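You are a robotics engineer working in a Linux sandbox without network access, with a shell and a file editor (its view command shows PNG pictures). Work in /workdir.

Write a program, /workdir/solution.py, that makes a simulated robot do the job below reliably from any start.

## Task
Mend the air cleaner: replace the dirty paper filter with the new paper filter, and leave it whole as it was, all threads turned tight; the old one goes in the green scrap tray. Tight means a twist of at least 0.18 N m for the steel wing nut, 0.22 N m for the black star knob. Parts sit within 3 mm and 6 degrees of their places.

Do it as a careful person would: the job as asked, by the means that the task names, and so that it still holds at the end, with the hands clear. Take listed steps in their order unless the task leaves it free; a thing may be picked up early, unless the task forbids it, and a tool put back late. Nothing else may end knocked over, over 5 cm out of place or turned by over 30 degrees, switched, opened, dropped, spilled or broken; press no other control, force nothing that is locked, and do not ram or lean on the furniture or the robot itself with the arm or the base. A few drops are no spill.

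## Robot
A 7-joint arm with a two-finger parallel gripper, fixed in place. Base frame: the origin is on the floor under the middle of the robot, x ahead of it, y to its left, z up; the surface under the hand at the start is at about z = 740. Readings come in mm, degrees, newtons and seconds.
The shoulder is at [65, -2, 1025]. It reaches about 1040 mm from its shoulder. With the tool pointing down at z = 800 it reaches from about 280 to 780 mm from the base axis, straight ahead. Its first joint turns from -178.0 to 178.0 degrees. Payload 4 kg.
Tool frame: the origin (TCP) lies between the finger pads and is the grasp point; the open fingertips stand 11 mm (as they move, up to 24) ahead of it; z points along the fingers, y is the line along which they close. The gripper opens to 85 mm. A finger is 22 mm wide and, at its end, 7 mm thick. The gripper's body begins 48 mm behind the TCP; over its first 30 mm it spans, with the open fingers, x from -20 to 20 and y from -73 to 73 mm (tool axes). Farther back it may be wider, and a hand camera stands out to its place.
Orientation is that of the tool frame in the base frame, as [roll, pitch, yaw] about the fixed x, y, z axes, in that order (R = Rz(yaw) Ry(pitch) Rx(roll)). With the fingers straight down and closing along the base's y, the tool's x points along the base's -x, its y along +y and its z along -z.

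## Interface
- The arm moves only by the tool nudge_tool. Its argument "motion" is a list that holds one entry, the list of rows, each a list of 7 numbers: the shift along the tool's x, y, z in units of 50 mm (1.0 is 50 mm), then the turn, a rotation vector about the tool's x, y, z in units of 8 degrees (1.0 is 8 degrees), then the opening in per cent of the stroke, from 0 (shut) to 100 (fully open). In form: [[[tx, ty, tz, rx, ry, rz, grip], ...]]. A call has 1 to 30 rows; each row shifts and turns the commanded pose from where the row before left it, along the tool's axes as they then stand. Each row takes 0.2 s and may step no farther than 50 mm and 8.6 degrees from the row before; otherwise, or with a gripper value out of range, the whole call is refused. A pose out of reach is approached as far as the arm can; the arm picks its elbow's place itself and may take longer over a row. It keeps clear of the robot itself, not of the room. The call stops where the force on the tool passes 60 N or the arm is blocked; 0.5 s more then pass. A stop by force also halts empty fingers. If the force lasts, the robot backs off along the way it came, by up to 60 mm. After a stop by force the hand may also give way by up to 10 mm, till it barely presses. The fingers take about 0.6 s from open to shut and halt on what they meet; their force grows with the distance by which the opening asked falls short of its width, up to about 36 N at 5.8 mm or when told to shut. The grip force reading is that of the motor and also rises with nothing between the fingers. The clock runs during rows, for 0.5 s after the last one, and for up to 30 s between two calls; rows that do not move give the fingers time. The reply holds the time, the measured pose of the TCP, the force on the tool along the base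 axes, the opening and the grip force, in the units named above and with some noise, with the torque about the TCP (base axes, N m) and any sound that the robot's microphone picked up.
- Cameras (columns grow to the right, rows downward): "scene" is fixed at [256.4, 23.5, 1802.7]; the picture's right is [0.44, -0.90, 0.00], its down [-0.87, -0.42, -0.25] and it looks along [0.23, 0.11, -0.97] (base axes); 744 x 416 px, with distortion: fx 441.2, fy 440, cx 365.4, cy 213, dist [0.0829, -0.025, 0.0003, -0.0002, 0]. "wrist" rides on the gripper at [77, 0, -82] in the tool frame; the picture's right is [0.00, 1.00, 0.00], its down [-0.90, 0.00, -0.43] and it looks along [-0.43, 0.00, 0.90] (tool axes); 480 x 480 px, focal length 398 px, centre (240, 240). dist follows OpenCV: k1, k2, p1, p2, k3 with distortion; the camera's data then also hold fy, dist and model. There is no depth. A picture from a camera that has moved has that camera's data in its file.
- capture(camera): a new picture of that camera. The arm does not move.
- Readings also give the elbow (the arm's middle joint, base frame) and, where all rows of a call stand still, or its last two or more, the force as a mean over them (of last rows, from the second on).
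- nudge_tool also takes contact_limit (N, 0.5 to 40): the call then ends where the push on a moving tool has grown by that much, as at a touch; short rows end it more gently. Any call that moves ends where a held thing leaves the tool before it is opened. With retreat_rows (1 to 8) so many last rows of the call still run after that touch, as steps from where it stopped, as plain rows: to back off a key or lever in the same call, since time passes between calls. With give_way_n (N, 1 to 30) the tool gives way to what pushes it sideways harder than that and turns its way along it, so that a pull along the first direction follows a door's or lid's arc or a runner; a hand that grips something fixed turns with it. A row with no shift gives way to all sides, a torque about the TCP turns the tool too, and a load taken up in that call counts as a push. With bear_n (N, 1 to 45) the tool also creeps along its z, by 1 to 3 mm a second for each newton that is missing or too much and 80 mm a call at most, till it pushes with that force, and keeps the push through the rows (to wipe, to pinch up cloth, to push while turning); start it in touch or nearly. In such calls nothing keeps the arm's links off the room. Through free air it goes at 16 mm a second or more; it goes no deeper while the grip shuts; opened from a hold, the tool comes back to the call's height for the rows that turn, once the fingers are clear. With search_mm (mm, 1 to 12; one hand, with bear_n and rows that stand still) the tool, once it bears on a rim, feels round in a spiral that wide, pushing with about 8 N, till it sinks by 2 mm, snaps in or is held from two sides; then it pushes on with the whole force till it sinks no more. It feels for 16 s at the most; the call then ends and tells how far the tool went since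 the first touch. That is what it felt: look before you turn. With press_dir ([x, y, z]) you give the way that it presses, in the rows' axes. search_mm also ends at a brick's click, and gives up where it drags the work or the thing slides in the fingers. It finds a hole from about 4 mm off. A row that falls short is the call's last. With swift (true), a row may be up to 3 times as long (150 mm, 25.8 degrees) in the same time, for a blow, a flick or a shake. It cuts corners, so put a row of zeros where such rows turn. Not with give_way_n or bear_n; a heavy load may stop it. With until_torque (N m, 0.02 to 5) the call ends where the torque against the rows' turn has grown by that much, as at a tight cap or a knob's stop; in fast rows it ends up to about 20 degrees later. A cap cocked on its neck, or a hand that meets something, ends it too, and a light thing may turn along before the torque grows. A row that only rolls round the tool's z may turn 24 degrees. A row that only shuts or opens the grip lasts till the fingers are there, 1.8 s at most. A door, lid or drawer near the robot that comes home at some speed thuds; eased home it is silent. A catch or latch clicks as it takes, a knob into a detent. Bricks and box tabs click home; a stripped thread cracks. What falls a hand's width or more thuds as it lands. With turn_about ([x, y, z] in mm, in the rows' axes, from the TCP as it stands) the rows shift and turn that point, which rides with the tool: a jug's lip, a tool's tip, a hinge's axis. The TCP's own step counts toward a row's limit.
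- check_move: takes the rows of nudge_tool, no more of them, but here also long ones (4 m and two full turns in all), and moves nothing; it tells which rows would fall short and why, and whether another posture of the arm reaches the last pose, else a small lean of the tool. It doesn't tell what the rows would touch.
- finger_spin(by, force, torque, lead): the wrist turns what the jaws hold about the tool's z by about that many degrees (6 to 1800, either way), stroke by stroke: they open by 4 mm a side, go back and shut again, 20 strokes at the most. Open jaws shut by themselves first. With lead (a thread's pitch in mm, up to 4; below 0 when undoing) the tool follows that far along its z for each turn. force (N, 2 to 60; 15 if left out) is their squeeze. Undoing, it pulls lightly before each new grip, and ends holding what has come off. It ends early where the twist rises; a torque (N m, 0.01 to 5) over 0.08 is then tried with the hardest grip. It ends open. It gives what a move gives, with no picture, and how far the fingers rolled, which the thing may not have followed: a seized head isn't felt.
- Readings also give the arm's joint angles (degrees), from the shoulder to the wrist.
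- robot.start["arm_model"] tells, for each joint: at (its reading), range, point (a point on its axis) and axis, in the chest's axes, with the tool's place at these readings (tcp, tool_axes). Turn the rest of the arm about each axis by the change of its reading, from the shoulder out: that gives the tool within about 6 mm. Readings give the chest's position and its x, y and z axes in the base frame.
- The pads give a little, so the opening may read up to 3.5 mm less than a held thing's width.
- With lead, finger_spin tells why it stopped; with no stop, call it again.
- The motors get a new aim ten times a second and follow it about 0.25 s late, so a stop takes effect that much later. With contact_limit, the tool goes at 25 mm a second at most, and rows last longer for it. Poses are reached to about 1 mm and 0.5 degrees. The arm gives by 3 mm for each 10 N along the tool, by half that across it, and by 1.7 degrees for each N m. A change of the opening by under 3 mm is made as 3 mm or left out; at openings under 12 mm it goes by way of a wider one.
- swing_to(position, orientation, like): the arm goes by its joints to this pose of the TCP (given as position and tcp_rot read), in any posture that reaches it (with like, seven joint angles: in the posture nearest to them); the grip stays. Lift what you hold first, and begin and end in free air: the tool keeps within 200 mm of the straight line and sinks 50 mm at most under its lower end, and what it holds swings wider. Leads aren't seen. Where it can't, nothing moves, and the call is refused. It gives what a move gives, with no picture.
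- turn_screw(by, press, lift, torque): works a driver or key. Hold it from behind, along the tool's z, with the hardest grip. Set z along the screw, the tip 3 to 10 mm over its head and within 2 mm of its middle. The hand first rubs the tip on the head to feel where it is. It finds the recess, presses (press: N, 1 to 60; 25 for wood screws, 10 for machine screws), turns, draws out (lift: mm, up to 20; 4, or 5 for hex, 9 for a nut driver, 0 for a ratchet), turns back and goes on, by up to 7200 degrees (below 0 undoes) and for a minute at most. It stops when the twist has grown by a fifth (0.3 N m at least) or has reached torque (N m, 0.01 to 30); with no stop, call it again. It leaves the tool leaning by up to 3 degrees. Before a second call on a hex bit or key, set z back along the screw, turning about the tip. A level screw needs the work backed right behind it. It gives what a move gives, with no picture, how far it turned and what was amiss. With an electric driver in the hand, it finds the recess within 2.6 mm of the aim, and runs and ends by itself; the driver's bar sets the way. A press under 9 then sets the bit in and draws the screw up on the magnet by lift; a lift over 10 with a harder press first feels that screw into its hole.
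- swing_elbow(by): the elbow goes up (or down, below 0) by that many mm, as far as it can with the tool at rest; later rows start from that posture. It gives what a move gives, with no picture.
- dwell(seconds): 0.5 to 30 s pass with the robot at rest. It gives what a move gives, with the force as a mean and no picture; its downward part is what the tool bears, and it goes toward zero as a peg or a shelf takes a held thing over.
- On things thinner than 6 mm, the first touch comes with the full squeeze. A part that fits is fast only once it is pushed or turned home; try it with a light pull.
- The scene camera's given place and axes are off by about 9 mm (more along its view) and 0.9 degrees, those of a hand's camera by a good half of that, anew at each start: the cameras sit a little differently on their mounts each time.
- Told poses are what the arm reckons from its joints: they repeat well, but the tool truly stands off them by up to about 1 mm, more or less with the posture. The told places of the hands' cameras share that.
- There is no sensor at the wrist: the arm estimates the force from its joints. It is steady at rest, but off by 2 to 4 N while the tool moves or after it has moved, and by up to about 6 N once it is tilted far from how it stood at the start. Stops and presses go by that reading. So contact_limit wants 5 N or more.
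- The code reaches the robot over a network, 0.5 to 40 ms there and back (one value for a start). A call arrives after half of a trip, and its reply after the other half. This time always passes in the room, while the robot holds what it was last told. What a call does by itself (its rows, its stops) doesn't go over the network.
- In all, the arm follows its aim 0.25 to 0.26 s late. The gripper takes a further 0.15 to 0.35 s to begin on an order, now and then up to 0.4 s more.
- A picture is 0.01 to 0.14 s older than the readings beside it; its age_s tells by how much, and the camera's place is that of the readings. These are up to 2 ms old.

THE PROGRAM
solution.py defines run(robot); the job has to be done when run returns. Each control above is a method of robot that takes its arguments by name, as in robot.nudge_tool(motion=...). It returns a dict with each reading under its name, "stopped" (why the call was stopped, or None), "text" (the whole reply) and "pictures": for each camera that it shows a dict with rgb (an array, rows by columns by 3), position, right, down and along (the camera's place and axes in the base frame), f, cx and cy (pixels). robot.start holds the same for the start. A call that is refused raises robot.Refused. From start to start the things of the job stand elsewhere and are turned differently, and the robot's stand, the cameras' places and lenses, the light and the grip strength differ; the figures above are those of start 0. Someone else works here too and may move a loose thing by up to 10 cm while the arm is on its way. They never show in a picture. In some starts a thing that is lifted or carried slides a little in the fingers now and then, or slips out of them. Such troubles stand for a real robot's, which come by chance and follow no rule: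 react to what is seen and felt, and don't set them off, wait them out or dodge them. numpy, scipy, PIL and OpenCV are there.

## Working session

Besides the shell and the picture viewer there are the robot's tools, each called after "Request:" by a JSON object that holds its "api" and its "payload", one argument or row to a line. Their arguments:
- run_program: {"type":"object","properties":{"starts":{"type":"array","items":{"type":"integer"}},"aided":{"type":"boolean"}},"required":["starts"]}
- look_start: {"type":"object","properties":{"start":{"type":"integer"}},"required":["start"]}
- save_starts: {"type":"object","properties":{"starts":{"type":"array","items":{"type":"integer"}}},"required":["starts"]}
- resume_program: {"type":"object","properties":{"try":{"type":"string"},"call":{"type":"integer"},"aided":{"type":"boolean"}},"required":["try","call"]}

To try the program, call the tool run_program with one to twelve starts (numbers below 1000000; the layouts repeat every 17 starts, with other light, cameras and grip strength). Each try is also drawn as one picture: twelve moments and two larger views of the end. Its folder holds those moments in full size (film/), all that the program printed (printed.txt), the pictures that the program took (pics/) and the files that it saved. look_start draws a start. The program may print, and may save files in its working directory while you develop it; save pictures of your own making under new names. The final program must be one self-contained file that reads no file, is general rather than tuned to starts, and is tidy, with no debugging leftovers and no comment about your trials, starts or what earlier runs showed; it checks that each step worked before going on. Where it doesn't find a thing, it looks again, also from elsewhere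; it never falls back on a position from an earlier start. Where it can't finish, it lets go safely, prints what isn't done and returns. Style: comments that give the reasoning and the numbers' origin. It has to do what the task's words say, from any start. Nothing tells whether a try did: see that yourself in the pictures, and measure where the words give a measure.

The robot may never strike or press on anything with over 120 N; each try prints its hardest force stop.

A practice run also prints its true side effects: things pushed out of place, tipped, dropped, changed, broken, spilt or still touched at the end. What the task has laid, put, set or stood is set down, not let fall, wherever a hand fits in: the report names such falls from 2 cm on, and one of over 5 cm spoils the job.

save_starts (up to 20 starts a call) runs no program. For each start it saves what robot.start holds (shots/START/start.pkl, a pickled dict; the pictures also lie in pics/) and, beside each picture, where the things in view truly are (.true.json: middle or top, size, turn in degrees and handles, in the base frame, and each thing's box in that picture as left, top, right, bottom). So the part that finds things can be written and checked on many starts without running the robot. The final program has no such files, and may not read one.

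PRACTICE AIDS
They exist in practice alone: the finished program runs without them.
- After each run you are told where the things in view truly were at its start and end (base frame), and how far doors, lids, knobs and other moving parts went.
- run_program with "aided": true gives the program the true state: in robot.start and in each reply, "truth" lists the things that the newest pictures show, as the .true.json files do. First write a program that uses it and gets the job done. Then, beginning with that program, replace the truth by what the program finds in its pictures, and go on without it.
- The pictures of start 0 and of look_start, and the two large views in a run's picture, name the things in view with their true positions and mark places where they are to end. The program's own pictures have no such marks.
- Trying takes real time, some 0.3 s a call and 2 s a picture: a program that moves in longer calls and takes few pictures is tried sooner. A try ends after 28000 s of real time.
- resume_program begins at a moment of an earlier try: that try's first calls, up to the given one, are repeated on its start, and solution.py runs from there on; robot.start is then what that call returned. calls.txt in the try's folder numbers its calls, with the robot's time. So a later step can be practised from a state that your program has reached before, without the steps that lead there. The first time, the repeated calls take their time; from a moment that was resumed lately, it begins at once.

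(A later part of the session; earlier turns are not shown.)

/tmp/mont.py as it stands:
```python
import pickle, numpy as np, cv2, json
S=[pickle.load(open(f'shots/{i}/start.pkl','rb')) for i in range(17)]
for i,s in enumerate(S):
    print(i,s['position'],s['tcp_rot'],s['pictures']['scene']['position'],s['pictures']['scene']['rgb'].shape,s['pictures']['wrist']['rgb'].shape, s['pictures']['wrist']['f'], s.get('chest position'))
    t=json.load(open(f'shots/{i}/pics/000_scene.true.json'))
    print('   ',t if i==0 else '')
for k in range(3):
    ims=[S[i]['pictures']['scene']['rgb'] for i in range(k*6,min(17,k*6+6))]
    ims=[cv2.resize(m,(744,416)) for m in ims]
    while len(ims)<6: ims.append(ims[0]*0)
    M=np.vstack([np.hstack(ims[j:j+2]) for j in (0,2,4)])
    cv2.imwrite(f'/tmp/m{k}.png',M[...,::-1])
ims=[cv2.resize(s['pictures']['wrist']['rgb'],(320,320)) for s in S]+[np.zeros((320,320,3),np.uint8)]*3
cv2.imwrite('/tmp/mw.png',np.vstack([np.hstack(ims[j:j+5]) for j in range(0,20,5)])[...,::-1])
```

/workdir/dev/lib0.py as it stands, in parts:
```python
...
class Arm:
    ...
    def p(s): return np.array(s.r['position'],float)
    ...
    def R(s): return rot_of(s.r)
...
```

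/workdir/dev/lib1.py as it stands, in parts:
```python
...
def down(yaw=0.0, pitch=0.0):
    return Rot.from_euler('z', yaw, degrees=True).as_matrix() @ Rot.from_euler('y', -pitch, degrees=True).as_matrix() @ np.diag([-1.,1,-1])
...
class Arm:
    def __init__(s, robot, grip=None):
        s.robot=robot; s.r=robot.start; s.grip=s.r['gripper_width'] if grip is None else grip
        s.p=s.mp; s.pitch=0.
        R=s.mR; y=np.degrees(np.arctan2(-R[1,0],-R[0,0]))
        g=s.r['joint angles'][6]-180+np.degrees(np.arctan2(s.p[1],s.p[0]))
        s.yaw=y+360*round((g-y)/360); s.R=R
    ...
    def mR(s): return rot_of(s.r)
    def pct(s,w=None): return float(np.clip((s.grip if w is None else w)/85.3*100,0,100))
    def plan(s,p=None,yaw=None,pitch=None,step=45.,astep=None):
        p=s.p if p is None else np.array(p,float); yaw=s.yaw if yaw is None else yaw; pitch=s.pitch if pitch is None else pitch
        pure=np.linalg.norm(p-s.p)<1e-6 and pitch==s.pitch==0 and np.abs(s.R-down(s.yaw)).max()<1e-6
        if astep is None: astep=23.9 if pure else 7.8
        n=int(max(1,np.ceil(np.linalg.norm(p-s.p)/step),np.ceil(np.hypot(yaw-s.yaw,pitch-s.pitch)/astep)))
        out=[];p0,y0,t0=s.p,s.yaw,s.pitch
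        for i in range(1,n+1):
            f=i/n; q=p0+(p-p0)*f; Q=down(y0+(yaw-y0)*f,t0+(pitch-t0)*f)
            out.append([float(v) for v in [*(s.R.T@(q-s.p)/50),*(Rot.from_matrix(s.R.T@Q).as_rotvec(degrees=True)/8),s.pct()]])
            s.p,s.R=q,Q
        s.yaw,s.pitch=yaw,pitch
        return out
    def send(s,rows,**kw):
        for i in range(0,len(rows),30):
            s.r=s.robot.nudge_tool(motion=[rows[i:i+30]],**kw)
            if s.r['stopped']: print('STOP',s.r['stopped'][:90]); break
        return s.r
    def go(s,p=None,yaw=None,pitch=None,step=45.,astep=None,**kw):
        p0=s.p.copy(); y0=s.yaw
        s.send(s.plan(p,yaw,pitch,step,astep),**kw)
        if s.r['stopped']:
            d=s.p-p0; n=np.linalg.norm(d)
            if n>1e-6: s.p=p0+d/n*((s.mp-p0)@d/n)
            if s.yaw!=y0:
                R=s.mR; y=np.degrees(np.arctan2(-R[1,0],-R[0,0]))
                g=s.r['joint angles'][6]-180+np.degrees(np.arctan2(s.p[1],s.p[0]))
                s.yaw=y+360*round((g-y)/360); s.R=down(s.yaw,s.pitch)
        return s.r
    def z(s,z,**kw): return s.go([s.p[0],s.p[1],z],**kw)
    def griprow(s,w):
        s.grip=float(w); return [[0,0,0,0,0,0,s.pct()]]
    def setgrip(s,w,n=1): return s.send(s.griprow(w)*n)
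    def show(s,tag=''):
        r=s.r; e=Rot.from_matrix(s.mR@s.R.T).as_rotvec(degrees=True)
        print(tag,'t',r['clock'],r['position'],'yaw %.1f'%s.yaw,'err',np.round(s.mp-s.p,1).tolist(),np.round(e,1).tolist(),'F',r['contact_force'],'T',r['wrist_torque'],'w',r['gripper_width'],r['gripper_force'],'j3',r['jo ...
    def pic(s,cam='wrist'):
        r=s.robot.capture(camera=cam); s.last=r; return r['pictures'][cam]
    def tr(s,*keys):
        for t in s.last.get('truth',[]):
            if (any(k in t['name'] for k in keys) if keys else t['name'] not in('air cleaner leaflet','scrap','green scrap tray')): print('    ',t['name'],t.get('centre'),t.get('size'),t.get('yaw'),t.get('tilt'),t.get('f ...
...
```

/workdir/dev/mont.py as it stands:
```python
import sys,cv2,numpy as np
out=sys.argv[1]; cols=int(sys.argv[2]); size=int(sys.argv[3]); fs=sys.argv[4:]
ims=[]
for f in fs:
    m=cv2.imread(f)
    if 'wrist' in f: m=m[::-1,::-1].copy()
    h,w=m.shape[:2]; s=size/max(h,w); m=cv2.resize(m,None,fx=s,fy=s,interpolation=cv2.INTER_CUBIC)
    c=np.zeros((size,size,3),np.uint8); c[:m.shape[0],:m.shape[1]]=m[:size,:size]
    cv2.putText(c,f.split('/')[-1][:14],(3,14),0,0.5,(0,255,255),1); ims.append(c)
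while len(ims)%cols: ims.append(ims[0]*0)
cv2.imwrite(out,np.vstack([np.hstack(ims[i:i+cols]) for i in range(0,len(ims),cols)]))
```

View /tmp/a.png

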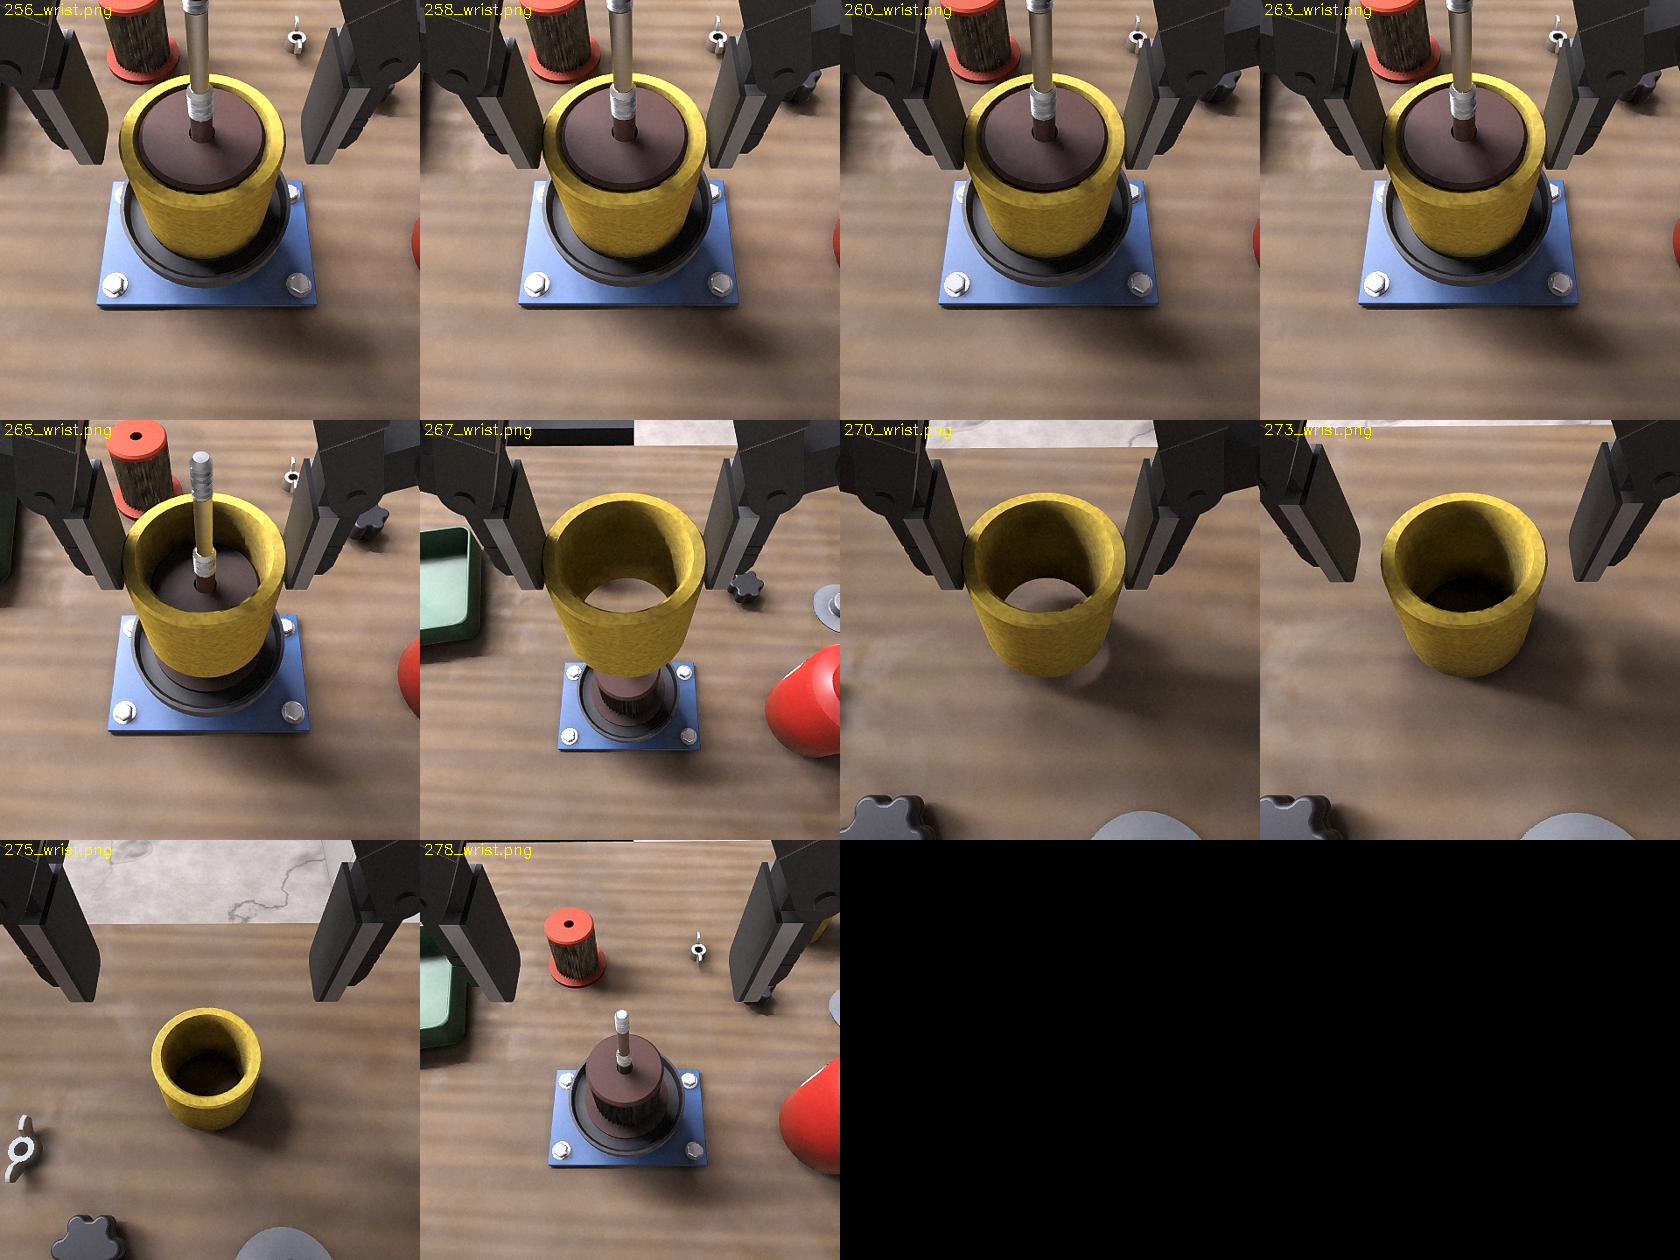

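```bash
cd /workdir; cat dev/lib1.py > solution.py; cat >> solution.py <<'E'
def run(robot):
    a=Arm(robot); a.show()
    a.grip=60
    a.go([550,210,940],-180)
    a.z(857.5,step=12); a.setgrip(41); a.show('dirty'); a.pic()
    a.z(985,step=10); a.show(); a.pic(); a.tr('dirty')
    a.go([435,-13,985]); a.z(825); a.pic(); a.z(800,step=1.5,contact_limit=6); a.show('down')
    a.setgrip(60); a.pic(); a.tr('dirty'); a.z(900); a.pic()
    a.go([392,158,900]); a.pic(); a.z(808.5,step=15); a.setgrip(41); a.show('new'); a.pic()
    a.z(985); a.go([550,210,985]); a.z(975); a.pic(); a.tr('new')
    a.z(850,step=4,contact_limit=6); a.show('in'); a.pic(); a.tr('new')
    a.setgrip(60); a.z(960); a.pic(); a.tr('new')
    a.grip=75
    a.go([339.3,390,960]); a.z(804.5,step=20); a.setgrip(54); a.show('foam')
    a.z(975); a.go([550,210,975]); a.z(920,step=10,contact_limit=6); a.pic(); a.z(850,step=4,contact_limit=6); a.show('in'); a.pic(); a.tr('foam')
    a.setgrip(75); a.z(940); a.pic(); a.tr('foam','new')
    a.grip=45
    a.go([450,430.6,940]); a.z(768.5,step=20); a.setgrip(0); a.show('ret')
    a.z(945); a.go([550,210,945]); a.z(935); a.pic(); a.z(860,step=3,contact_limit=6); a.show('in'); a.pic(); a.tr('retainer')
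    a.setgrip(50); a.z(940); a.pic(); a.tr('retainer')
    a.go([380.6,280.8,940],-92); a.z(766.5,step=20); a.setgrip(0); a.show('nut')
    a.z(945); a.go([550,210,945],-90); a.z(935); a.pic(); a.z(880,step=2,contact_limit=6); a.show('in'); a.pic(); a.tr('nut')
E
```

```text
(no output)
```

Request:
{"api": "resume_program", "payload": {
  "try": "008_start0",
  "call": 235,
  "aided": true
}}

```text
start 0: the program ran to its end; ended at 496 s after 61 calls; force stops 0; side effects: ac wing is still touched; picture: runs/009_start0/film.png
truly, at the start (base frame, mm): new paper filter middle [392.0, 158.0, 768.0], turned 170.0 degrees; red filter cover middle [550.0, 210.0, 842.0], turned -90.0 degrees; black star knob middle [550.0, 210.0, 904.0], turned -90.0 degrees; scrap top [435.0, -13.0, 744.0], turned -80.0 degrees
truly, at the end (base frame, mm): new paper filter middle [550.0, 209.0, 874.0], turned 168.0 degrees; yellow foam sleeve middle [550.0, 208.0, 876.0], turned -90.0 degrees; grey filter retainer middle [551.0, 208.0, 909.0], turned -90.0 degrees; red filter cover middle [560.0, 369.0, 792.0], turned -90.0 degrees; steel wing nut middle [552.0, 211.0, 923.0], turned 0.0 degrees; black star knob middle [431.0, 330.0, 750.0], turned 90.0 degrees; dirty paper filter middle [550.0, 210.0, 818.0], turned -99.0 degrees; green scrap tray middle [435.0, -13.0, 757.0], turned -80.0 degrees; air cleaner leaflet middle [857.0, 192.0, 873.0], turned -89.0 degrees
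 443.9 [392.0, 156.2, 808.5] yaw -180.0 err [0.0, -1.8, 0.0] [-0.3, 0.3, 0.0] F [0.2, 1.3, 1.8] T [-0.03, -0.15, 0.02] w 43.2 17.1 j3 -17.7 j7 -42.4 
     new paper filter [551.0, 209.0, 934.0] [58.0, 58.0, 56.0] 170.0 0 [906.0, 962.0]
STOP stopped in row 18: the force on the tool changed by as much as was asked; the commanded po
in t 451.7 [550.7, 208.5, 914.2] yaw -180.0 err [0.7, -1.5, 0.0] [-0.3, 0.4, 0.0] F [1.0, 1.0, 1.6] T [-0.05, 0.09, -0.06] w 43.2 17.3 j3 -20.3 j7 -33.5 
     new paper filter [551.0, 208.0, 874.0] [58.0, 58.0, 56.0] 169.0 0 [846.0, 902.0]
     new paper filter [551.0, 208.0, 874.0] [58.0, 58.0, 56.0] 169.0 0 [846.0, 902.0]
foam t 458.9 [339.2, 388.2, 805.6] yaw -180.0 err [-0.1, -1.8, 1.1] [-0.3, 0.4, 0.0] F [-0.7, 0.4, 2.3] T [0.01, -0.29, -0.07] w 52.8 1.5 j3 -18.7 j7 -69.2 
STOP stopped in row 3: the force on the tool changed by as much as was asked; the commanded pos
STOP stopped in row 15: the force on the tool changed by as much as was asked; the commanded po
in t 468.7 [550.1, 209.2, 911.9] yaw -180.0 err [0.1, -0.8, 0.0] [-0.3, 0.4, 0.0] F [-1.0, 0.8, 2.0] T [0.09, -0.24, 0.1] w 58.0 18.4 j3 -18.2 j7 -32.6 
     yellow foam sleeve [550.0, 209.0, 876.0] [58.0, 58.0, 51.0] -90.0 1 [850.0, 903.0]
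     new paper filter [550.0, 209.0, 874.0] [58.0, 58.0, 56.0] 168.0 0 [846.0, 902.0]
     yellow foam sleeve [550.0, 208.0, 876.0] [58.0, 58.0, 51.0] -90.0 0 [850.0, 901.0]
ret t 476.4 [449.9, 428.5, 767.8] yaw -180.0 err [-0.1, -2.1, -0.7] [-0.3, 0.3, 0.0] F [-0.5, 0.4, 1.0] T [0.06, -0.33, -0.03] w 26.5 35.1 j3 -14.9 j7 -58.2 
STOP stopped in row 4: the force on the tool changed by as much as was asked; the commanded pos
in t 481.7 [551.1, 208.4, 929.5] yaw -180.0 err [1.1, -1.6, 0.0] [-0.3, 0.4, 0.0] F [-0.1, 0.6, 1.6] T [-0.07, -0.21, -0.06] w 26.5 36.0 j3 -18.1 j7 -31.9 
     grey filter retainer [551.0, 208.0, 909.0] [58.0, 58.0, 13.0] -90.0 0 [902.0, 915.0]
     grey filter retainer [551.0, 208.0, 909.0] [58.0, 58.0, 13.0] -90.0 0 [902.0, 915.0]
nut t 490.9 [380.1, 278.7, 766.9] yaw -92.0 err [-0.5, -2.1, 0.4] [-0.2, 0.5, -0.0] F [-0.5, 1.2, 2.8] T [-0.21, -0.15, 0.11] w 36.9 35.4 j3 -30.7 j7 14.3 
STOP stopped in row 4: the force on the tool changed by as much as was asked; the commanded pos
in t 495.8 [551.6, 208.4, 941.5] yaw -90.0 err [1.6, -1.6, 0.0] [-0.2, 0.2, -0.2] F [0.5, -0.2, 1.8] T [-0.15, -0.09, 0.09] w 36.9 34.9 j3 -39.4 j7 47.6 
     steel wing nut [552.0, 211.0, 923.0] [37.0, 17.0, 16.0] 0.0 1 [915.0, 931.0]
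```

```bash
cd /workdir; d=$(ls -d runs/* | tail -1); cat $d/printed.txt | cut -c1-170 | head -14; tail -1 $d/calls.txt; python3 dev/mont.py /tmp/a.png 5 360 $(ls $d/pics/*wrist.png | tail -18)
```

```text
 t 422.5 [549.8, 211.6, 940.5] yaw -180.0 err [0.0, 0.0, 0.0] [0.0, 0.0, 0.0] F [-0.5, 0.9, 1.0] T [-0.13, -0.32, -0.1] w 75.1 0.1 j3 -20.6 j7 -33.3 
dirty t 427.8 [550.3, 208.9, 857.1] yaw -180.0 err [0.3, -1.1, -0.4] [-0.1, 0.1, 0.1] F [-1.1, 2.6, 1.2] T [0.04, -0.23, 0.08] w 43.9 16.9 j3 -18.6 j7 -34.5 
STOP stopped in row 8: the held thing left the tool; the commanded pose is now the measured one
 t 429.8 [550.6, 208.3, 927.8] yaw -180.0 err [0.6, -1.7, 0.0] [-0.2, 0.3, 0.0] F [-0.3, 1.0, 0.3] T [-0.11, -0.15, -0.08] w 37.2 0.0 j3 -20.9 j7 -33.4 
     dirty paper filter [550.0, 209.0, 818.0] [58.0, 58.0, 56.0] -98.0 0 [790.0, 846.0]
down t 436.9 [434.7, -15.6, 801.1] yaw -180.0 err [-0.3, -2.6, 1.1] [-0.2, 0.3, 0.0] F [-0.9, 0.8, 1.5] T [0.04, -0.2, 0.1] w 41.1 0.0 j3 -14.6 j7 -13.0 
new t 443.9 [392.0, 156.2, 808.5] yaw -180.0 err [0.0, -1.8, 0.0] [-0.3, 0.3, 0.0] F [0.2, 1.3, 1.8] T [-0.03, -0.15, 0.02] w 43.2 17.1 j3 -17.7 j7 -42.4 
     new paper filter [551.0, 209.0, 934.0] [58.0, 58.0, 56.0] 170.0 0 [906.0, 962.0]
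STOP stopped in row 18: the force on the tool changed by as much as was asked; the commanded po
in t 451.7 [550.7, 208.5, 914.2] yaw -180.0 err [0.7, -1.5, 0.0] [-0.3, 0.4, 0.0] F [1.0, 1.0, 1.6] T [-0.05, 0.09, -0.06] w 43.2 17.3 j3 -20.3 j7 -33.5 
     new paper filter [551.0, 208.0, 874.0] [58.0, 58.0, 56.0] 169.0 0 [846.0, 902.0]
     new paper filter [551.0, 208.0, 874.0] [58.0, 58.0, 56.0] 169.0 0 [846.0, 902.0]
foam t 458.9 [339.2, 388.2, 805.6] yaw -180.0 err [-0.1, -1.8, 1.1] [-0.3, 0.4, 0.0] F [-0.7, 0.4, 2.3] T [0.01, -0.29, -0.07] w 52.8 1.5 j3 -18.7 j7 -69.2 
STOP stopped in row 3: the force on the tool changed by as much as was asked; the commanded pos
296 495.8 s capture
```

View /tmp/a.png

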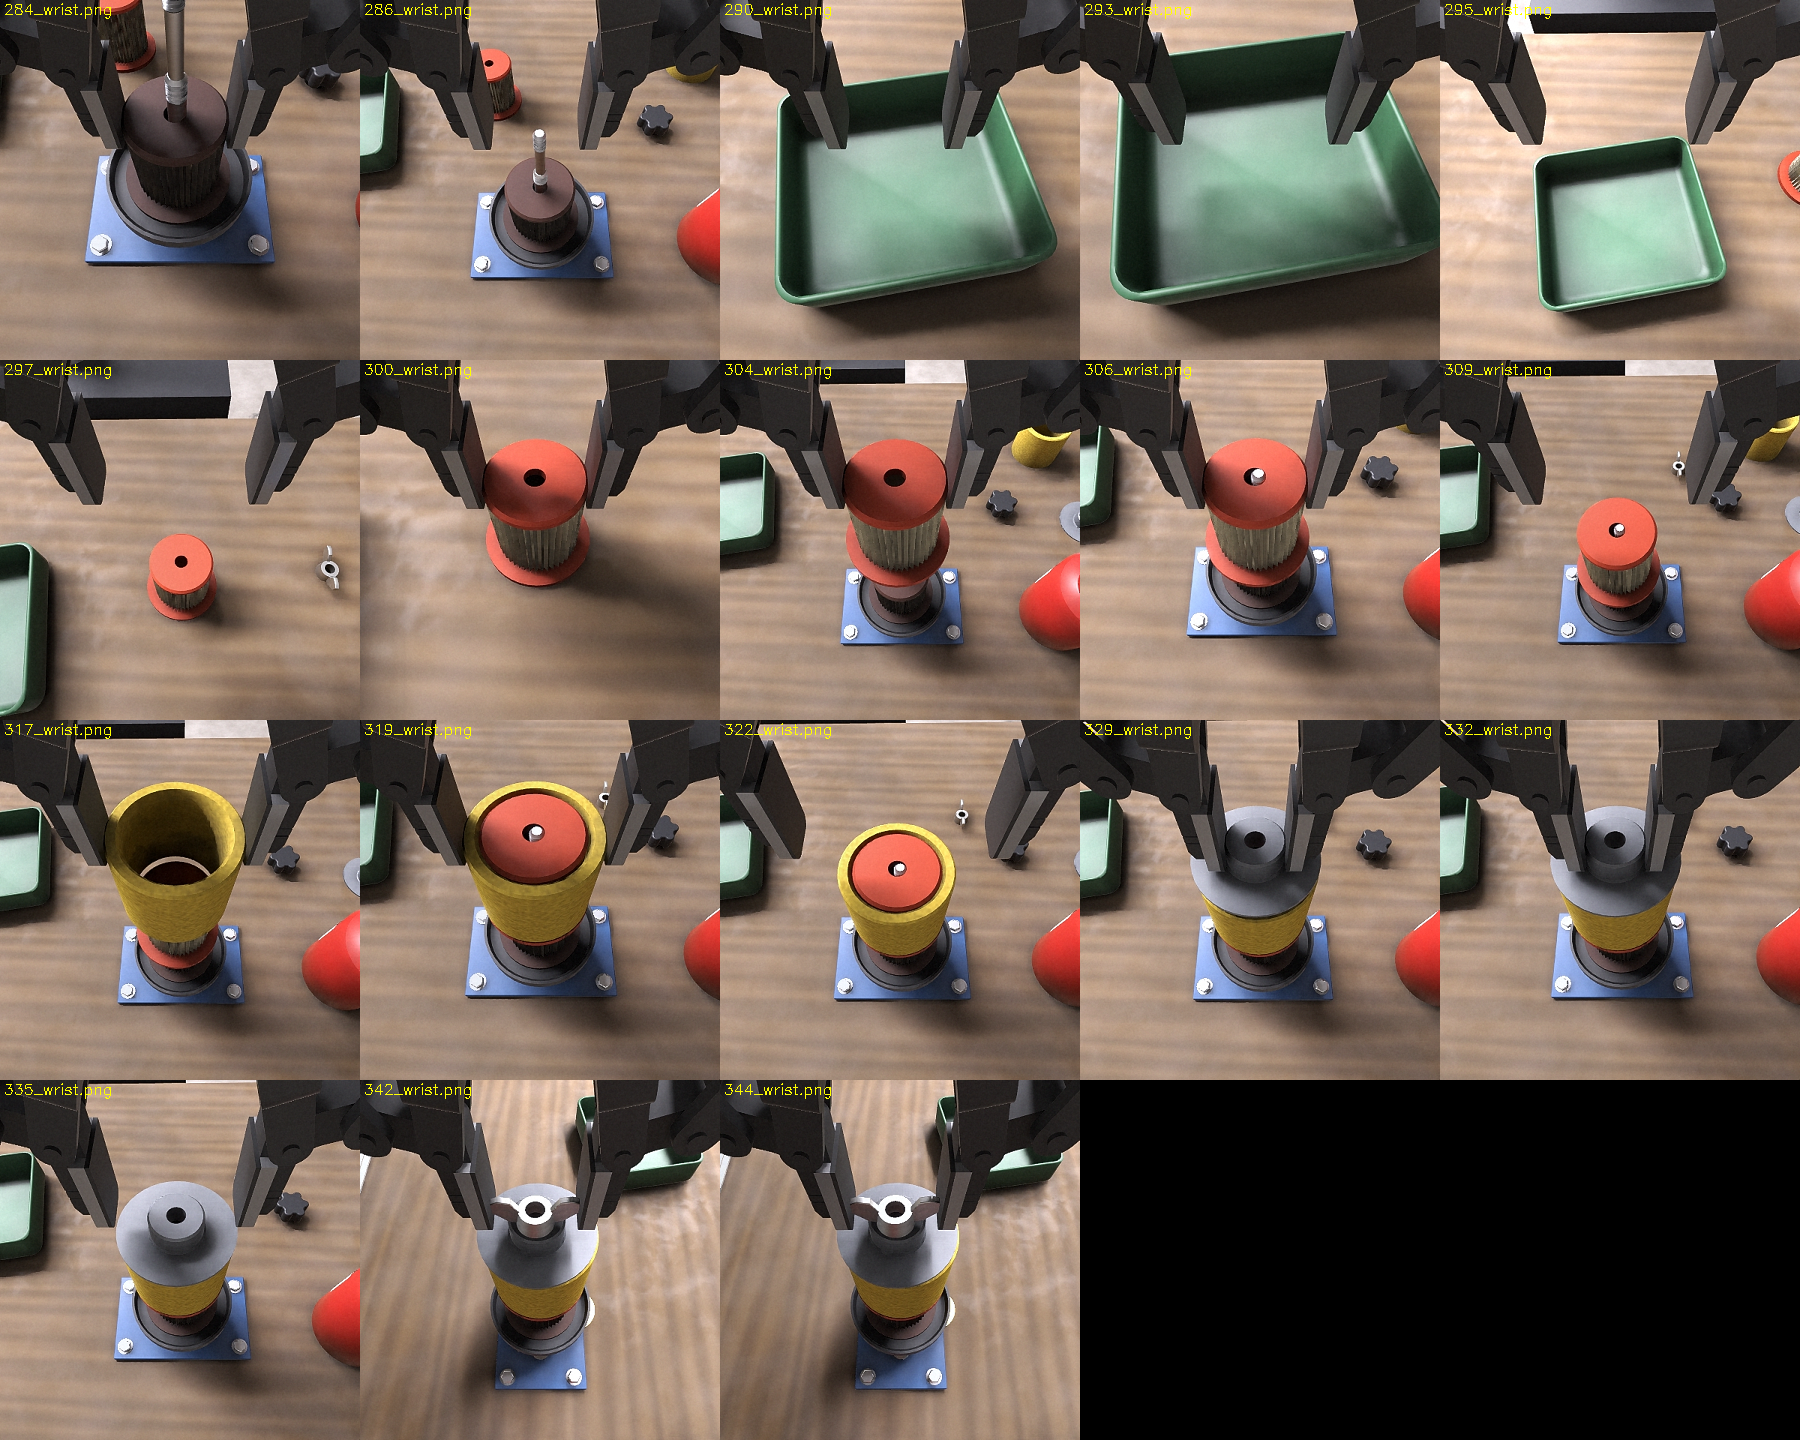

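```bash
cd /workdir; python3 - <<'E'
s=open('dev/lib1.py').read()
s=s.replace("""        p0=s.p.copy(); y0=s.yaw
        s.send(s.plan(p,yaw,pitch,step,astep),**kw)
""","""        p0=s.p.copy(); y0=s.yaw
        if p is not None: s.goal=np.array(p,float)
        s.send(s.plan(p,yaw,pitch,step,astep),**kw)
        if not s.r['stopped'] and p is not None and np.linalg.norm(s.r['contact_force'])<3.5:
            s.p=s.p+0.3*(s.mp-s.p); s.R=Rot.from_rotvec(0.3*Rot.from_matrix(s.mR@s.R.T).as_rotvec()).as_matrix()@s.R
""").replace("s.go([s.p[0],s.p[1],z],**kw)","s.go([s.goal[0],s.goal[1],z],**kw)").replace("s.p=s.mp; s.pitch=0.","s.p=s.mp; s.goal=s.mp; s.pitch=0.")
s=s.replace("""        pure=np.linalg.norm(p-s.p)<1e-6 and pitch==s.pitch==0 and np.abs(s.R-down(s.yaw)).max()<1e-6
        if astep is None: astep=23.9 if pure else 7.8
""","""        if astep is not None and astep>8.5:
            n=int(np.ceil(abs(yaw-s.yaw)/astep)); d=(s.yaw-yaw)/n
            s.R=s.R@Rot.from_euler('z',s.yaw-yaw,degrees=True).as_matrix(); s.yaw=yaw
            return [[0,0,0,0,0,d/8,s.pct()]]*n
        if astep is None: astep=7.8
""")
open('dev/lib1.py','w').write(s)
E
cat dev/lib1.py > solution.py; cat >> solution.py <<'E'
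def run(robot):
    a=Arm(robot); a.show()
    a.grip=60
    a.go([550,210,900],-180); a.z(880); a.z(870)
    a.z(857.5,step=12); a.setgrip(0); a.show('dirty'); a.pic()
    for z in range(880,980,15):
        a.z(z,step=5,contact_limit=6); a.show('lift')
    a.z(985,step=10); a.show(); a.pic(); a.tr('dirty')
    a.go([435,-13,985]); a.z(825); a.pic(); a.z(800,step=1.5,contact_limit=6); a.show('down')
    a.setgrip(60); a.pic(); a.tr('dirty'); a.z(900); a.pic()
    a.go([392,158,900]); a.pic(); a.z(808.5,step=15); a.setgrip(0); a.show('new'); a.pic()
    a.z(985); a.go([550,210,985]); a.z(975); a.pic(); a.tr('new')
    a.z(850,step=4,contact_limit=6); a.show('in'); a.pic(); a.tr('new')
    a.setgrip(60); a.z(960); a.pic(); a.tr('new')
    a.grip=75
    a.go([339.3,390,960]); a.z(804.5,step=20); a.setgrip(50); a.show('foam')
    a.z(975); a.go([550,210,975]); a.z(920,step=10,contact_limit=6); a.pic(); a.z(850,step=4,contact_limit=6); a.show('in'); a.pic(); a.tr('foam')
    a.setgrip(75); a.z(940); a.pic(); a.tr('foam','new')
    a.grip=45
    a.go([450,430.6,940]); a.z(768.5,step=20); a.setgrip(0); a.show('ret')
    a.z(945); a.go([550,210,945]); a.z(935); a.pic(); a.z(860,step=3,contact_limit=6); a.show('in'); a.pic(); a.tr('retainer')
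    a.setgrip(50); a.z(940); a.pic(); a.tr('retainer')
    a.go([380.6,280.8,940],-92); a.z(766.5,step=20); a.setgrip(0); a.show('nut')
    a.z(945); a.go([550,210,945],-90); a.z(935); a.pic(); a.z(880,step=2,contact_limit=6); a.show('in'); a.pic(); a.tr('nut')
E
```

```text
(no output)
```

Request:
{"api": "resume_program", "payload": {
  "try": "008_start0",
  "call": 235,
  "aided": true
}}

```text
start 0: the program ran to its end; ended at 518 s after 71 calls; force stops 0; side effects: ac wing is still touched; picture: runs/010_start0/film.png
truly, at the start (base frame, mm): new paper filter middle [392.0, 158.0, 768.0], turned 170.0 degrees; red filter cover middle [550.0, 210.0, 842.0], turned -90.0 degrees; black star knob middle [550.0, 210.0, 904.0], turned -90.0 degrees; scrap top [435.0, -13.0, 744.0], turned -80.0 degrees
truly, at the end (base frame, mm): new paper filter middle [550.0, 210.0, 818.0], turned 170.0 degrees; yellow foam sleeve middle [550.0, 209.0, 820.0], turned -96.0 degrees; grey filter retainer middle [549.0, 209.0, 853.0], turned -90.0 degrees; red filter cover middle [560.0, 369.0, 792.0], turned -90.0 degrees; steel wing nut middle [550.0, 210.0, 876.0], turned 1.0 degrees; black star knob middle [431.0, 330.0, 750.0], turned 90.0 degrees; green scrap tray middle [435.0, -13.0, 757.0], turned -80.0 degrees; air cleaner leaflet middle [857.0, 192.0, 873.0], turned -89.0 degrees
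ew t 451.1 [391.8, 157.8, 807.9] yaw -180.0 err [-0.1, -0.1, -0.2] [0.1, 0.0, -0.0] F [0.2, 1.0, 1.1] T [-0.01, -0.11, 0.1] w 43.2 35.5 j3 -16.1 j7 -41.0 
     new paper filter [551.0, 210.0, 935.0] [58.0, 58.0, 56.0] 170.0 0 [907.0, 963.0]
STOP stopped in row 2: the force on the tool changed by as much as was asked; the commanded pos
in t 462.0 [549.8, 210.1, 857.7] yaw -180.0 err [-0.2, 0.1, 0.0] [-0.1, 0.1, 0.0] F [0.0, 0.9, 2.3] T [-0.33, 0.2, 0.07] w 43.2 35.6 j3 -18.4 j7 -34.6 
     new paper filter [551.0, 210.0, 818.0] [58.0, 58.0, 56.0] 170.0 0 [790.0, 846.0]
     new paper filter [550.0, 210.0, 818.0] [58.0, 58.0, 56.0] 170.0 0 [790.0, 846.0]
STOP stopped in row 1: the held thing left the tool; the commanded pose is now the measured one
foam t 470.5 [339.5, 390.1, 804.9] yaw -180.0 err [0.1, 0.1, 0.4] [0.2, 0.1, -0.0] F [-0.3, 0.3, 1.6] T [0.01, -0.32, 0.1] w 49.7 3.2 j3 -17.9 j7 -68.7 
STOP stopped in row 5: the held thing left the tool; the commanded pose is now the measured one
in t 479.9 [551.5, 209.9, 905.4] yaw -180.0 err [1.2, -0.1, -0.0] [0.3, 0.1, -0.0] F [-0.1, 1.0, 0.7] T [-0.15, -0.02, -0.1] w 57.7 28.9 j3 -17.2 j7 -31.9 
     yellow foam sleeve [552.0, 210.0, 869.0] [58.0, 58.0, 51.0] -91.0 1 [843.0, 895.0]
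     new paper filter [550.0, 210.0, 818.0] [58.0, 58.0, 56.0] 170.0 0 [790.0, 846.0]
     yellow foam sleeve [550.0, 209.0, 820.0] [58.0, 58.0, 51.0] -96.0 0 [794.0, 845.0]
ret t 487.4 [451.0, 431.1, 768.4] yaw -180.0 err [0.7, 0.4, 0.1] [0.2, 0.0, -0.0] F [0.2, 0.8, 1.0] T [-0.18, -0.12, -0.07] w 26.5 35.5 j3 -14.5 j7 -57.8 
STOP stopped in row 24: the force on the tool changed by as much as was asked; the commanded po
in t 498.8 [550.7, 209.5, 874.7] yaw -180.0 err [0.7, -0.5, -0.0] [0.1, -0.2, 0.1] F [-0.9, 2.1, 1.8] T [-0.31, -0.27, -0.02] w 26.5 35.7 j3 -15.3 j7 -31.9 
     grey filter retainer [549.0, 209.0, 853.0] [58.0, 58.0, 13.0] -90.0 0 [846.0, 859.0]
     grey filter retainer [549.0, 209.0, 853.0] [58.0, 58.0, 13.0] -90.0 0 [846.0, 859.0]
nut t 507.7 [380.4, 281.1, 766.2] yaw -92.0 err [-0.1, 0.2, -0.1] [-0.1, 0.1, -0.2] F [-1.5, 0.5, 0.6] T [-0.08, -0.37, -0.02] w 36.9 35.4 j3 -28.3 j7 15.1 
STOP stopped in row 22: the force on the tool changed by as much as was asked; the commanded po
in t 517.9 [549.7, 209.6, 893.9] yaw -90.0 err [-0.3, -0.4, -0.0] [0.2, 0.1, -0.1] F [0.1, 1.0, 0.1] T [-0.21, 0.03, 0.03] w 36.9 35.6 j3 -36.4 j7 46.8 
     steel wing nut [550.0, 210.0, 876.0] [37.0, 17.0, 16.0] 1.0 0 [868.0, 884.0]
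```

```bash
cd /workdir; d=$(ls -d runs/* | tail -1); cat $d/printed.txt | cut -c1-170 | head -16; tail -1 $d/calls.txt; python3 dev/mont.py /tmp/a.png 6 300 $(ls $d/pics/*wrist.png | tail -18)
```

```text
 t 422.5 [549.7, 211.4, 940.5] yaw -180.0 err [0.0, 0.0, 0.0] [0.0, 0.0, 0.0] F [-0.5, 0.9, 1.0] T [-0.13, -0.32, -0.1] w 75.1 0.0 j3 -20.6 j7 -33.3 
dirty t 428.7 [550.2, 210.1, 857.8] yaw -180.0 err [0.1, 0.0, 0.3] [-0.0, 0.1, 0.0] F [-0.1, 0.8, 1.3] T [-0.08, -0.03, -0.16] w 43.9 35.4 j3 -18.6 j7 -34.6 
lift t 430.3 [550.0, 209.1, 881.1] yaw -180.0 err [0.0, -0.6, 0.8] [-0.1, -0.0, -0.0] F [-0.7, 0.6, -0.4] T [-0.14, -0.31, -0.1] w 43.9 36.3 j3 -18.9 j7 -34.0 
lift t 431.4 [549.6, 210.2, 894.8] yaw -180.0 err [-0.3, 0.1, -0.1] [-0.1, -0.0, -0.0] F [-0.6, -0.2, -0.1] T [-0.07, -0.15, -0.2] w 43.9 35.8 j3 -19.1 j7 -33.7 
lift t 432.7 [550.0, 209.9, 910.6] yaw -180.0 err [0.0, -0.1, 0.4] [-0.1, 0.1, 0.0] F [0.9, 0.9, 1.6] T [-0.07, -0.03, -0.2] w 43.9 35.8 j3 -21.2 j7 -34.2 
lift t 433.8 [550.1, 209.7, 925.1] yaw -180.0 err [0.1, -0.2, 0.1] [-0.1, -0.0, -0.0] F [-0.9, 1.0, 0.1] T [-0.13, -0.26, -0.28] w 43.9 35.9 j3 -21.3 j7 -33.9 
lift t 434.9 [550.1, 208.7, 940.4] yaw -180.0 err [0.1, -0.9, 0.3] [0.2, 0.2, -0.0] F [-0.5, 2.3, 0.4] T [-0.22, -0.2, -0.11] w 43.9 36.1 j3 -21.7 j7 -33.1 
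lift t 436.0 [550.5, 209.9, 954.8] yaw -180.0 err [0.4, -0.1, -0.1] [0.2, 0.2, -0.0] F [-0.7, 0.8, 0.5] T [-0.14, -0.36, -0.03] w 43.9 35.6 j3 -21.8 j7 -32.8 
lift t 437.4 [550.0, 209.8, 970.5] yaw -180.0 err [0.0, -0.1, 0.4] [-0.1, -0.0, -0.0] F [-0.5, 0.9, -0.3] T [-0.25, -0.26, -0.05] w 43.9 36.0 j3 -21.6 j7 -32.8 
 t 438.3 [549.8, 209.9, 984.9] yaw -180.0 err [-0.1, -0.1, -0.1] [-0.1, 0.1, 0.0] F [-0.2, 0.6, 0.4] T [0.07, -0.3, 0.0] w 43.9 35.2 j3 -21.7 j7 -32.4 
     dirty paper filter [550.0, 210.0, 945.0] [58.0, 58.0, 56.0] -90.0 0 [917.0, 973.0]
STOP stopped in row 11: the force on the tool changed by as much as was asked; the commanded po
down t 444.2 [435.1, -13.5, 812.0] yaw -180.0 err [0.1, -0.5, -0.0] [0.2, -0.1, 0.0] F [-0.7, 0.7, 3.0] T [-0.24, -0.12, -0.16] w 43.9 35.8 j3 -15.2 j7 -11.8 
     dirty paper filter [435.0, -13.0, 772.0] [58.0, 58.0, 56.0] -90.0 0 [744.0, 800.0]
new t 451.1 [391.8, 157.8, 807.9] yaw -180.0 err [-0.1, -0.1, -0.2] [0.1, 0.0, -0.0] F [0.2, 1.0, 1.1] T [-0.01, -0.11, 0.1] w 43.2 35.5 j3 -16.1 j7 -41.0 
     new paper filter [551.0, 210.0, 935.0] [58.0, 58.0, 56.0] 170.0 0 [907.0, 963.0]
306 517.9 s capture
```

View /tmp/a.png

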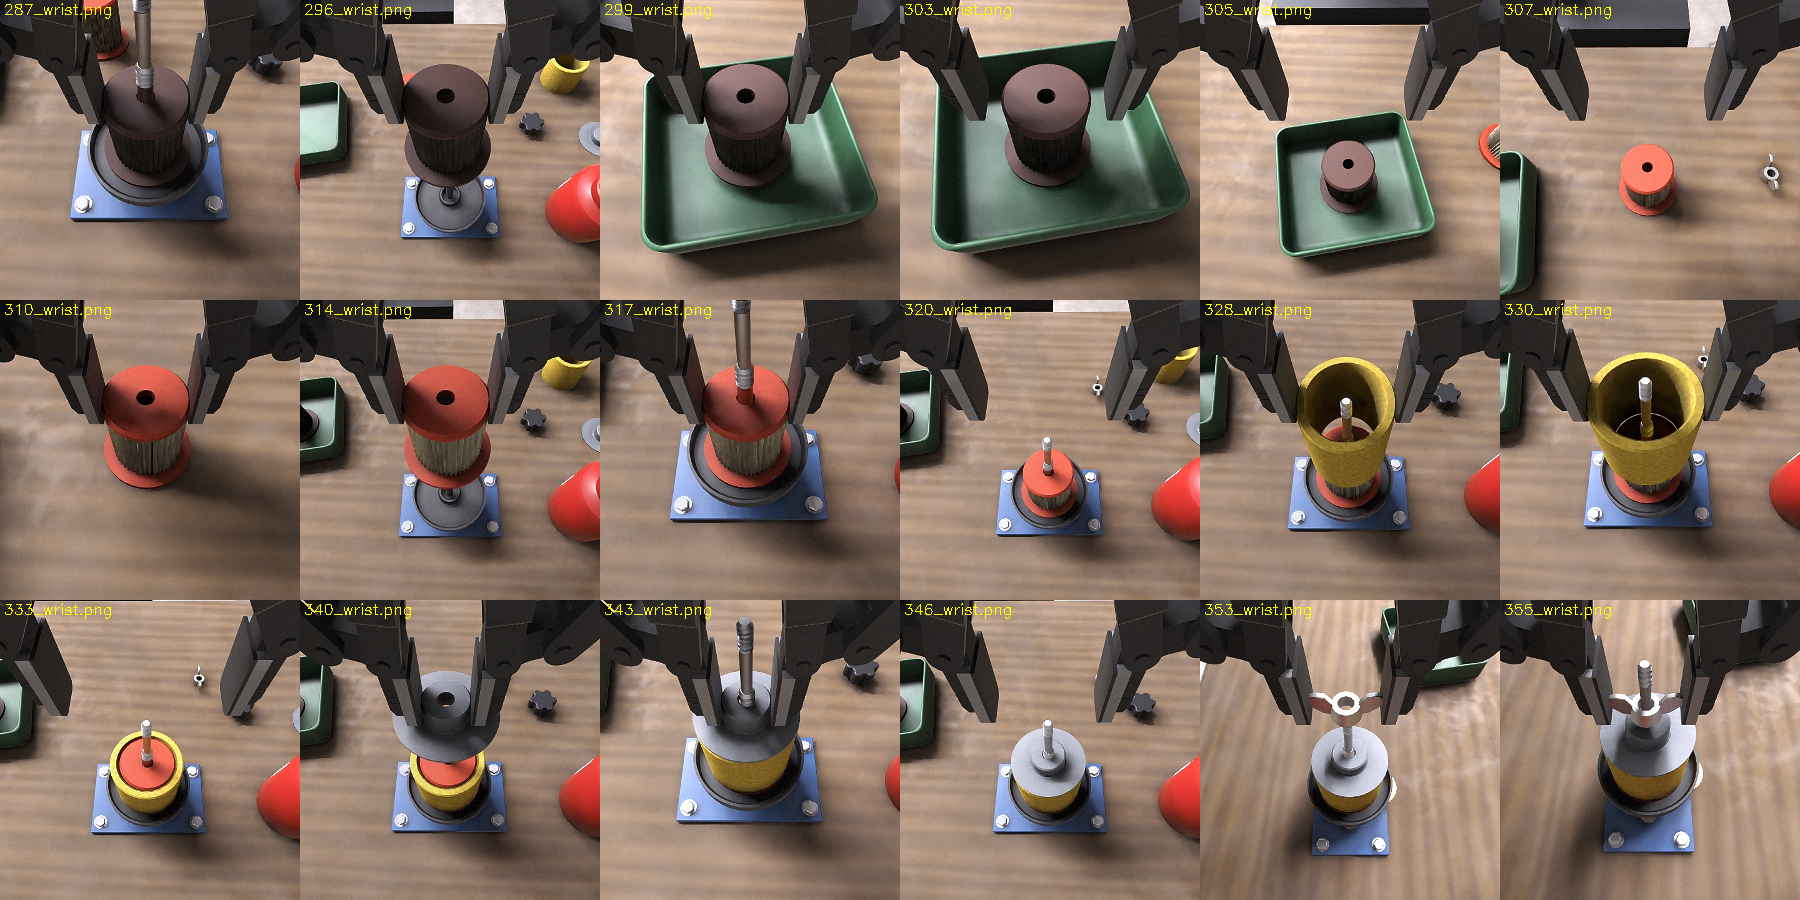

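```bash
cd /workdir; cat dev/lib1.py > solution.py; cat >> solution.py <<'E'
def run(robot):
    a=Arm(robot,0); a.show()
    a.goal=np.array([550,210,0.])
    a.z(a.p[2]-1.0); a.show('press')
    z=a.p[2]
    for i in range(20):
        a.go(yaw=-270,astep=12,until_torque=0.3); a.show('turned')
        if a.r['stopped']: 
            print(a.r['text']); break
        z-=0.625
        if i<3:
            a.z(z+5,step=1.5,contact_limit=7); a.show('pull'); a.pic(); a.tr('nut')
            if not a.r['stopped']:
                a.z(z-3,step=1,contact_limit=6); z=a.p[2]-1; a.z(z); a.go(yaw=-90,astep=12); a.show('back'); continue
        a.z(z)
        a.send(a.griprow(48)+a.plan(yaw=-90,astep=13)+a.griprow(0))
    a.pic(); a.tr('nut')
    if a.yaw<-200:
        a.send(a.griprow(48)+a.plan(yaw=a.yaw+180,astep=13)+a.griprow(0)); a.show('regrip')
    for i in range(30):
        a.go(yaw=a.yaw-3); a.pic() if i%5==4 else 0; print(a.yaw,a.r['wrist_torque'],a.r['gripper_width'],[k for k in a.r['text'].split('\n') if 'sound' in k or 'hear' in k])
        if i%5==4: a.tr('nut')
E
```

```text
(no output)
```

Request:
{"api": "resume_program", "payload": {
  "try": "010_start0",
  "call": 306,
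  "aided": true
}}

```text
start 0: the program ran to its end; ended at 581 s after 51 calls; force stops 2, the hardest at 79 N; side effects: none; picture: runs/011_start0/film.png
truly, at the start (base frame, mm): new paper filter middle [392.0, 158.0, 768.0], turned 170.0 degrees; red filter cover middle [550.0, 210.0, 842.0], turned -90.0 degrees; black star knob middle [550.0, 210.0, 904.0], turned -90.0 degrees; scrap top [435.0, -13.0, 744.0], turned -80.0 degrees
truly, at the end (base frame, mm): new paper filter middle [392.0, 158.0, 768.0], turned 170.0 degrees; yellow foam sleeve middle [339.0, 390.0, 766.0], turned -90.0 degrees; grey filter retainer middle [450.0, 431.0, 746.0], turned -90.0 degrees; red filter cover middle [601.0, 327.0, 792.0], turned -120.0 degrees; steel wing nut middle [381.0, 281.0, 748.0], turned -2.0 degrees; black star knob middle [431.0, 330.0, 750.0], turned 90.0 degrees; dirty paper filter middle [550.0, 210.0, 818.0], turned -90.0 degrees; scrap top [435.0, -13.0, 744.0], turned -80.0 degrees; green scrap tray middle [435.0, -13.0, 757.0], turned -80.0 degrees; air cleaner leaflet middle [857.0, 192.0, 873.0], turned -89.0 degrees
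easured on
turned t 553.5 [548.4, 196.3, 890.7] yaw -270.5 err [-1.6, -13.7, 3.1] [0.1, -0.1, -0.0] F [1.1, -0.6, 0.9] T [-0.05, -0.12, 0.0] w 0.0 29.0 j3 17.3 j7 -102.6 
clock: 553.5
position: [548.4, 196.3, 890.7]
tcp_rot: [-179.9, 0.1, -90.5]
contact_force: [1.1, -0.6, 0.9]
wrist_torque: [-0.05, -0.12, 0.0]
gripper_width: 0.0
gripper_force: 29.0
joint angles: [32.0, 37.7, 17.3, 83.7, -12.1, 60.3, -102.6]
elbow: [282.9, 132.1, 1356.8]
joints allow a turn about the tool's z of: [110.0, -330.0]
chest position: [-0.0, -0.0, 1024.8]
chest axes: [[1.0, 0.0001, 0.0], [-0.0001, 1.0, 0.0], [0.0, 0.0, 1.0]]
stops so far: 2, the hardest at 79 N
stopped in row 15: the held thing left the tool; the commanded pose is now the measured one
     steel wing nut [381.0, 281.0, 748.0] [37.0, 17.0, 16.0] -2.0 0 [740.0, 756.0]
regrip t 558.8 [548.5, 196.2, 890.7] yaw -90.5 err [-1.5, -13.8, 3.1] [-0.2, -0.2, 0.4] F [1.0, -0.9, 0.6] T [-0.19, 0.13, 0.15] w 0.0 29.1 j3 -28.1 j7 52.0 
-93.5 [-0.21, -0.22, -0.12] 0.0 []
-96.5 [-0.19, 0.06, -0.13] 0.0 []
-99.5 [-0.07, -0.21, -0.05] 0.0 []
-102.5 [0.02, -0.22, 0.14] 0.0 []
-105.5 [-0.24, -0.17, 0.09] 0.0 []
     steel wing nut [381.0, 281.0, 748.0] [37.0, 17.0, 16.0] -2.0 0 [740.0, 756.0]
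-108.5 [0.14, -0.03, 0.08] 0.0 []
-111.5 [0.14, 0.2, 0.05] 0.0 []
-114.5 [0.1, -0.26, 0.19] 0.0 []
-117.5 [-0.05, -0.44, 0.06] 0.0 []
-120.5 [0.14, -0.03, 0.01] 0.0 []
     steel wing nut [381.0, 281.0, 748.0] [37.0, 17.0, 16.0] -2.0 0 [740.0, 756.0]
-123.5 [-0.02, 0.25, -0.01] 0.0 []
-126.5 [-0.04, 0.17, 0.21] 0.0 []
-129.5 [-0.07, 0.05, 0.07] 0.0 []
-132.5 [0.02, -0.05, 0.13] 0.0 []
-135.5 [-0.2, 0.21, 0.03] 0.0 []
     steel wing nut [381.0, 281.0, 748.0] [37.0, 17.0, 16.0] -2.0 0 [740.0, 756.0]
-138.5 [0.03, 0.14, 0.0] 0.0 []
-141.5 [-0.17, 0.03, 0.0] 0.0 []
-144.5 [-0.27, -0.07, 0.28] 0.0 []
-147.5 [-0.08, -0.09, 0.25] 0.0 []
-150.5 [-0.07, -0.12, 0.16] 0.0 []
     steel wing nut [381.0, 281.0, 748.0] [37.0, 17.0, 16.0] -2.0 0 [740.0, 756.0]
-153.5 [0.18, -0.24, 0.2] 0.0 []
-156.5 [-0.05, -0.16, 0.0] 0.0 []
-159.5 [0.02, 0.09, 0.04] 0.0 []
-162.5 [-0.12, -0.08, -0.03] 0.0 []
-165.5 [-0.05, -0.14, 0.1] 0.0 []
     steel wing nut [381.0, 281.0, 748.0] [37.0, 17.0, 16.0] -2.0 0 [740.0, 756.0]
-168.5 [-0.09, -0.02, 0.06] 0.0 []
-171.5 [-0.07, -0.39, 0.15] 0.0 []
-174.5 [-0.02, -0.26, 0.26] 0.0 []
-177.5 [0.07, -0.2, 0.08] 0.0 []
-180.5 [-0.22, -0.41, 0.13] 0.0 []
     steel wing nut [381.0, 281.0, 748.0] [37.0, 17.0, 16.0] -2.0 0 [740.0, 756.0]
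```

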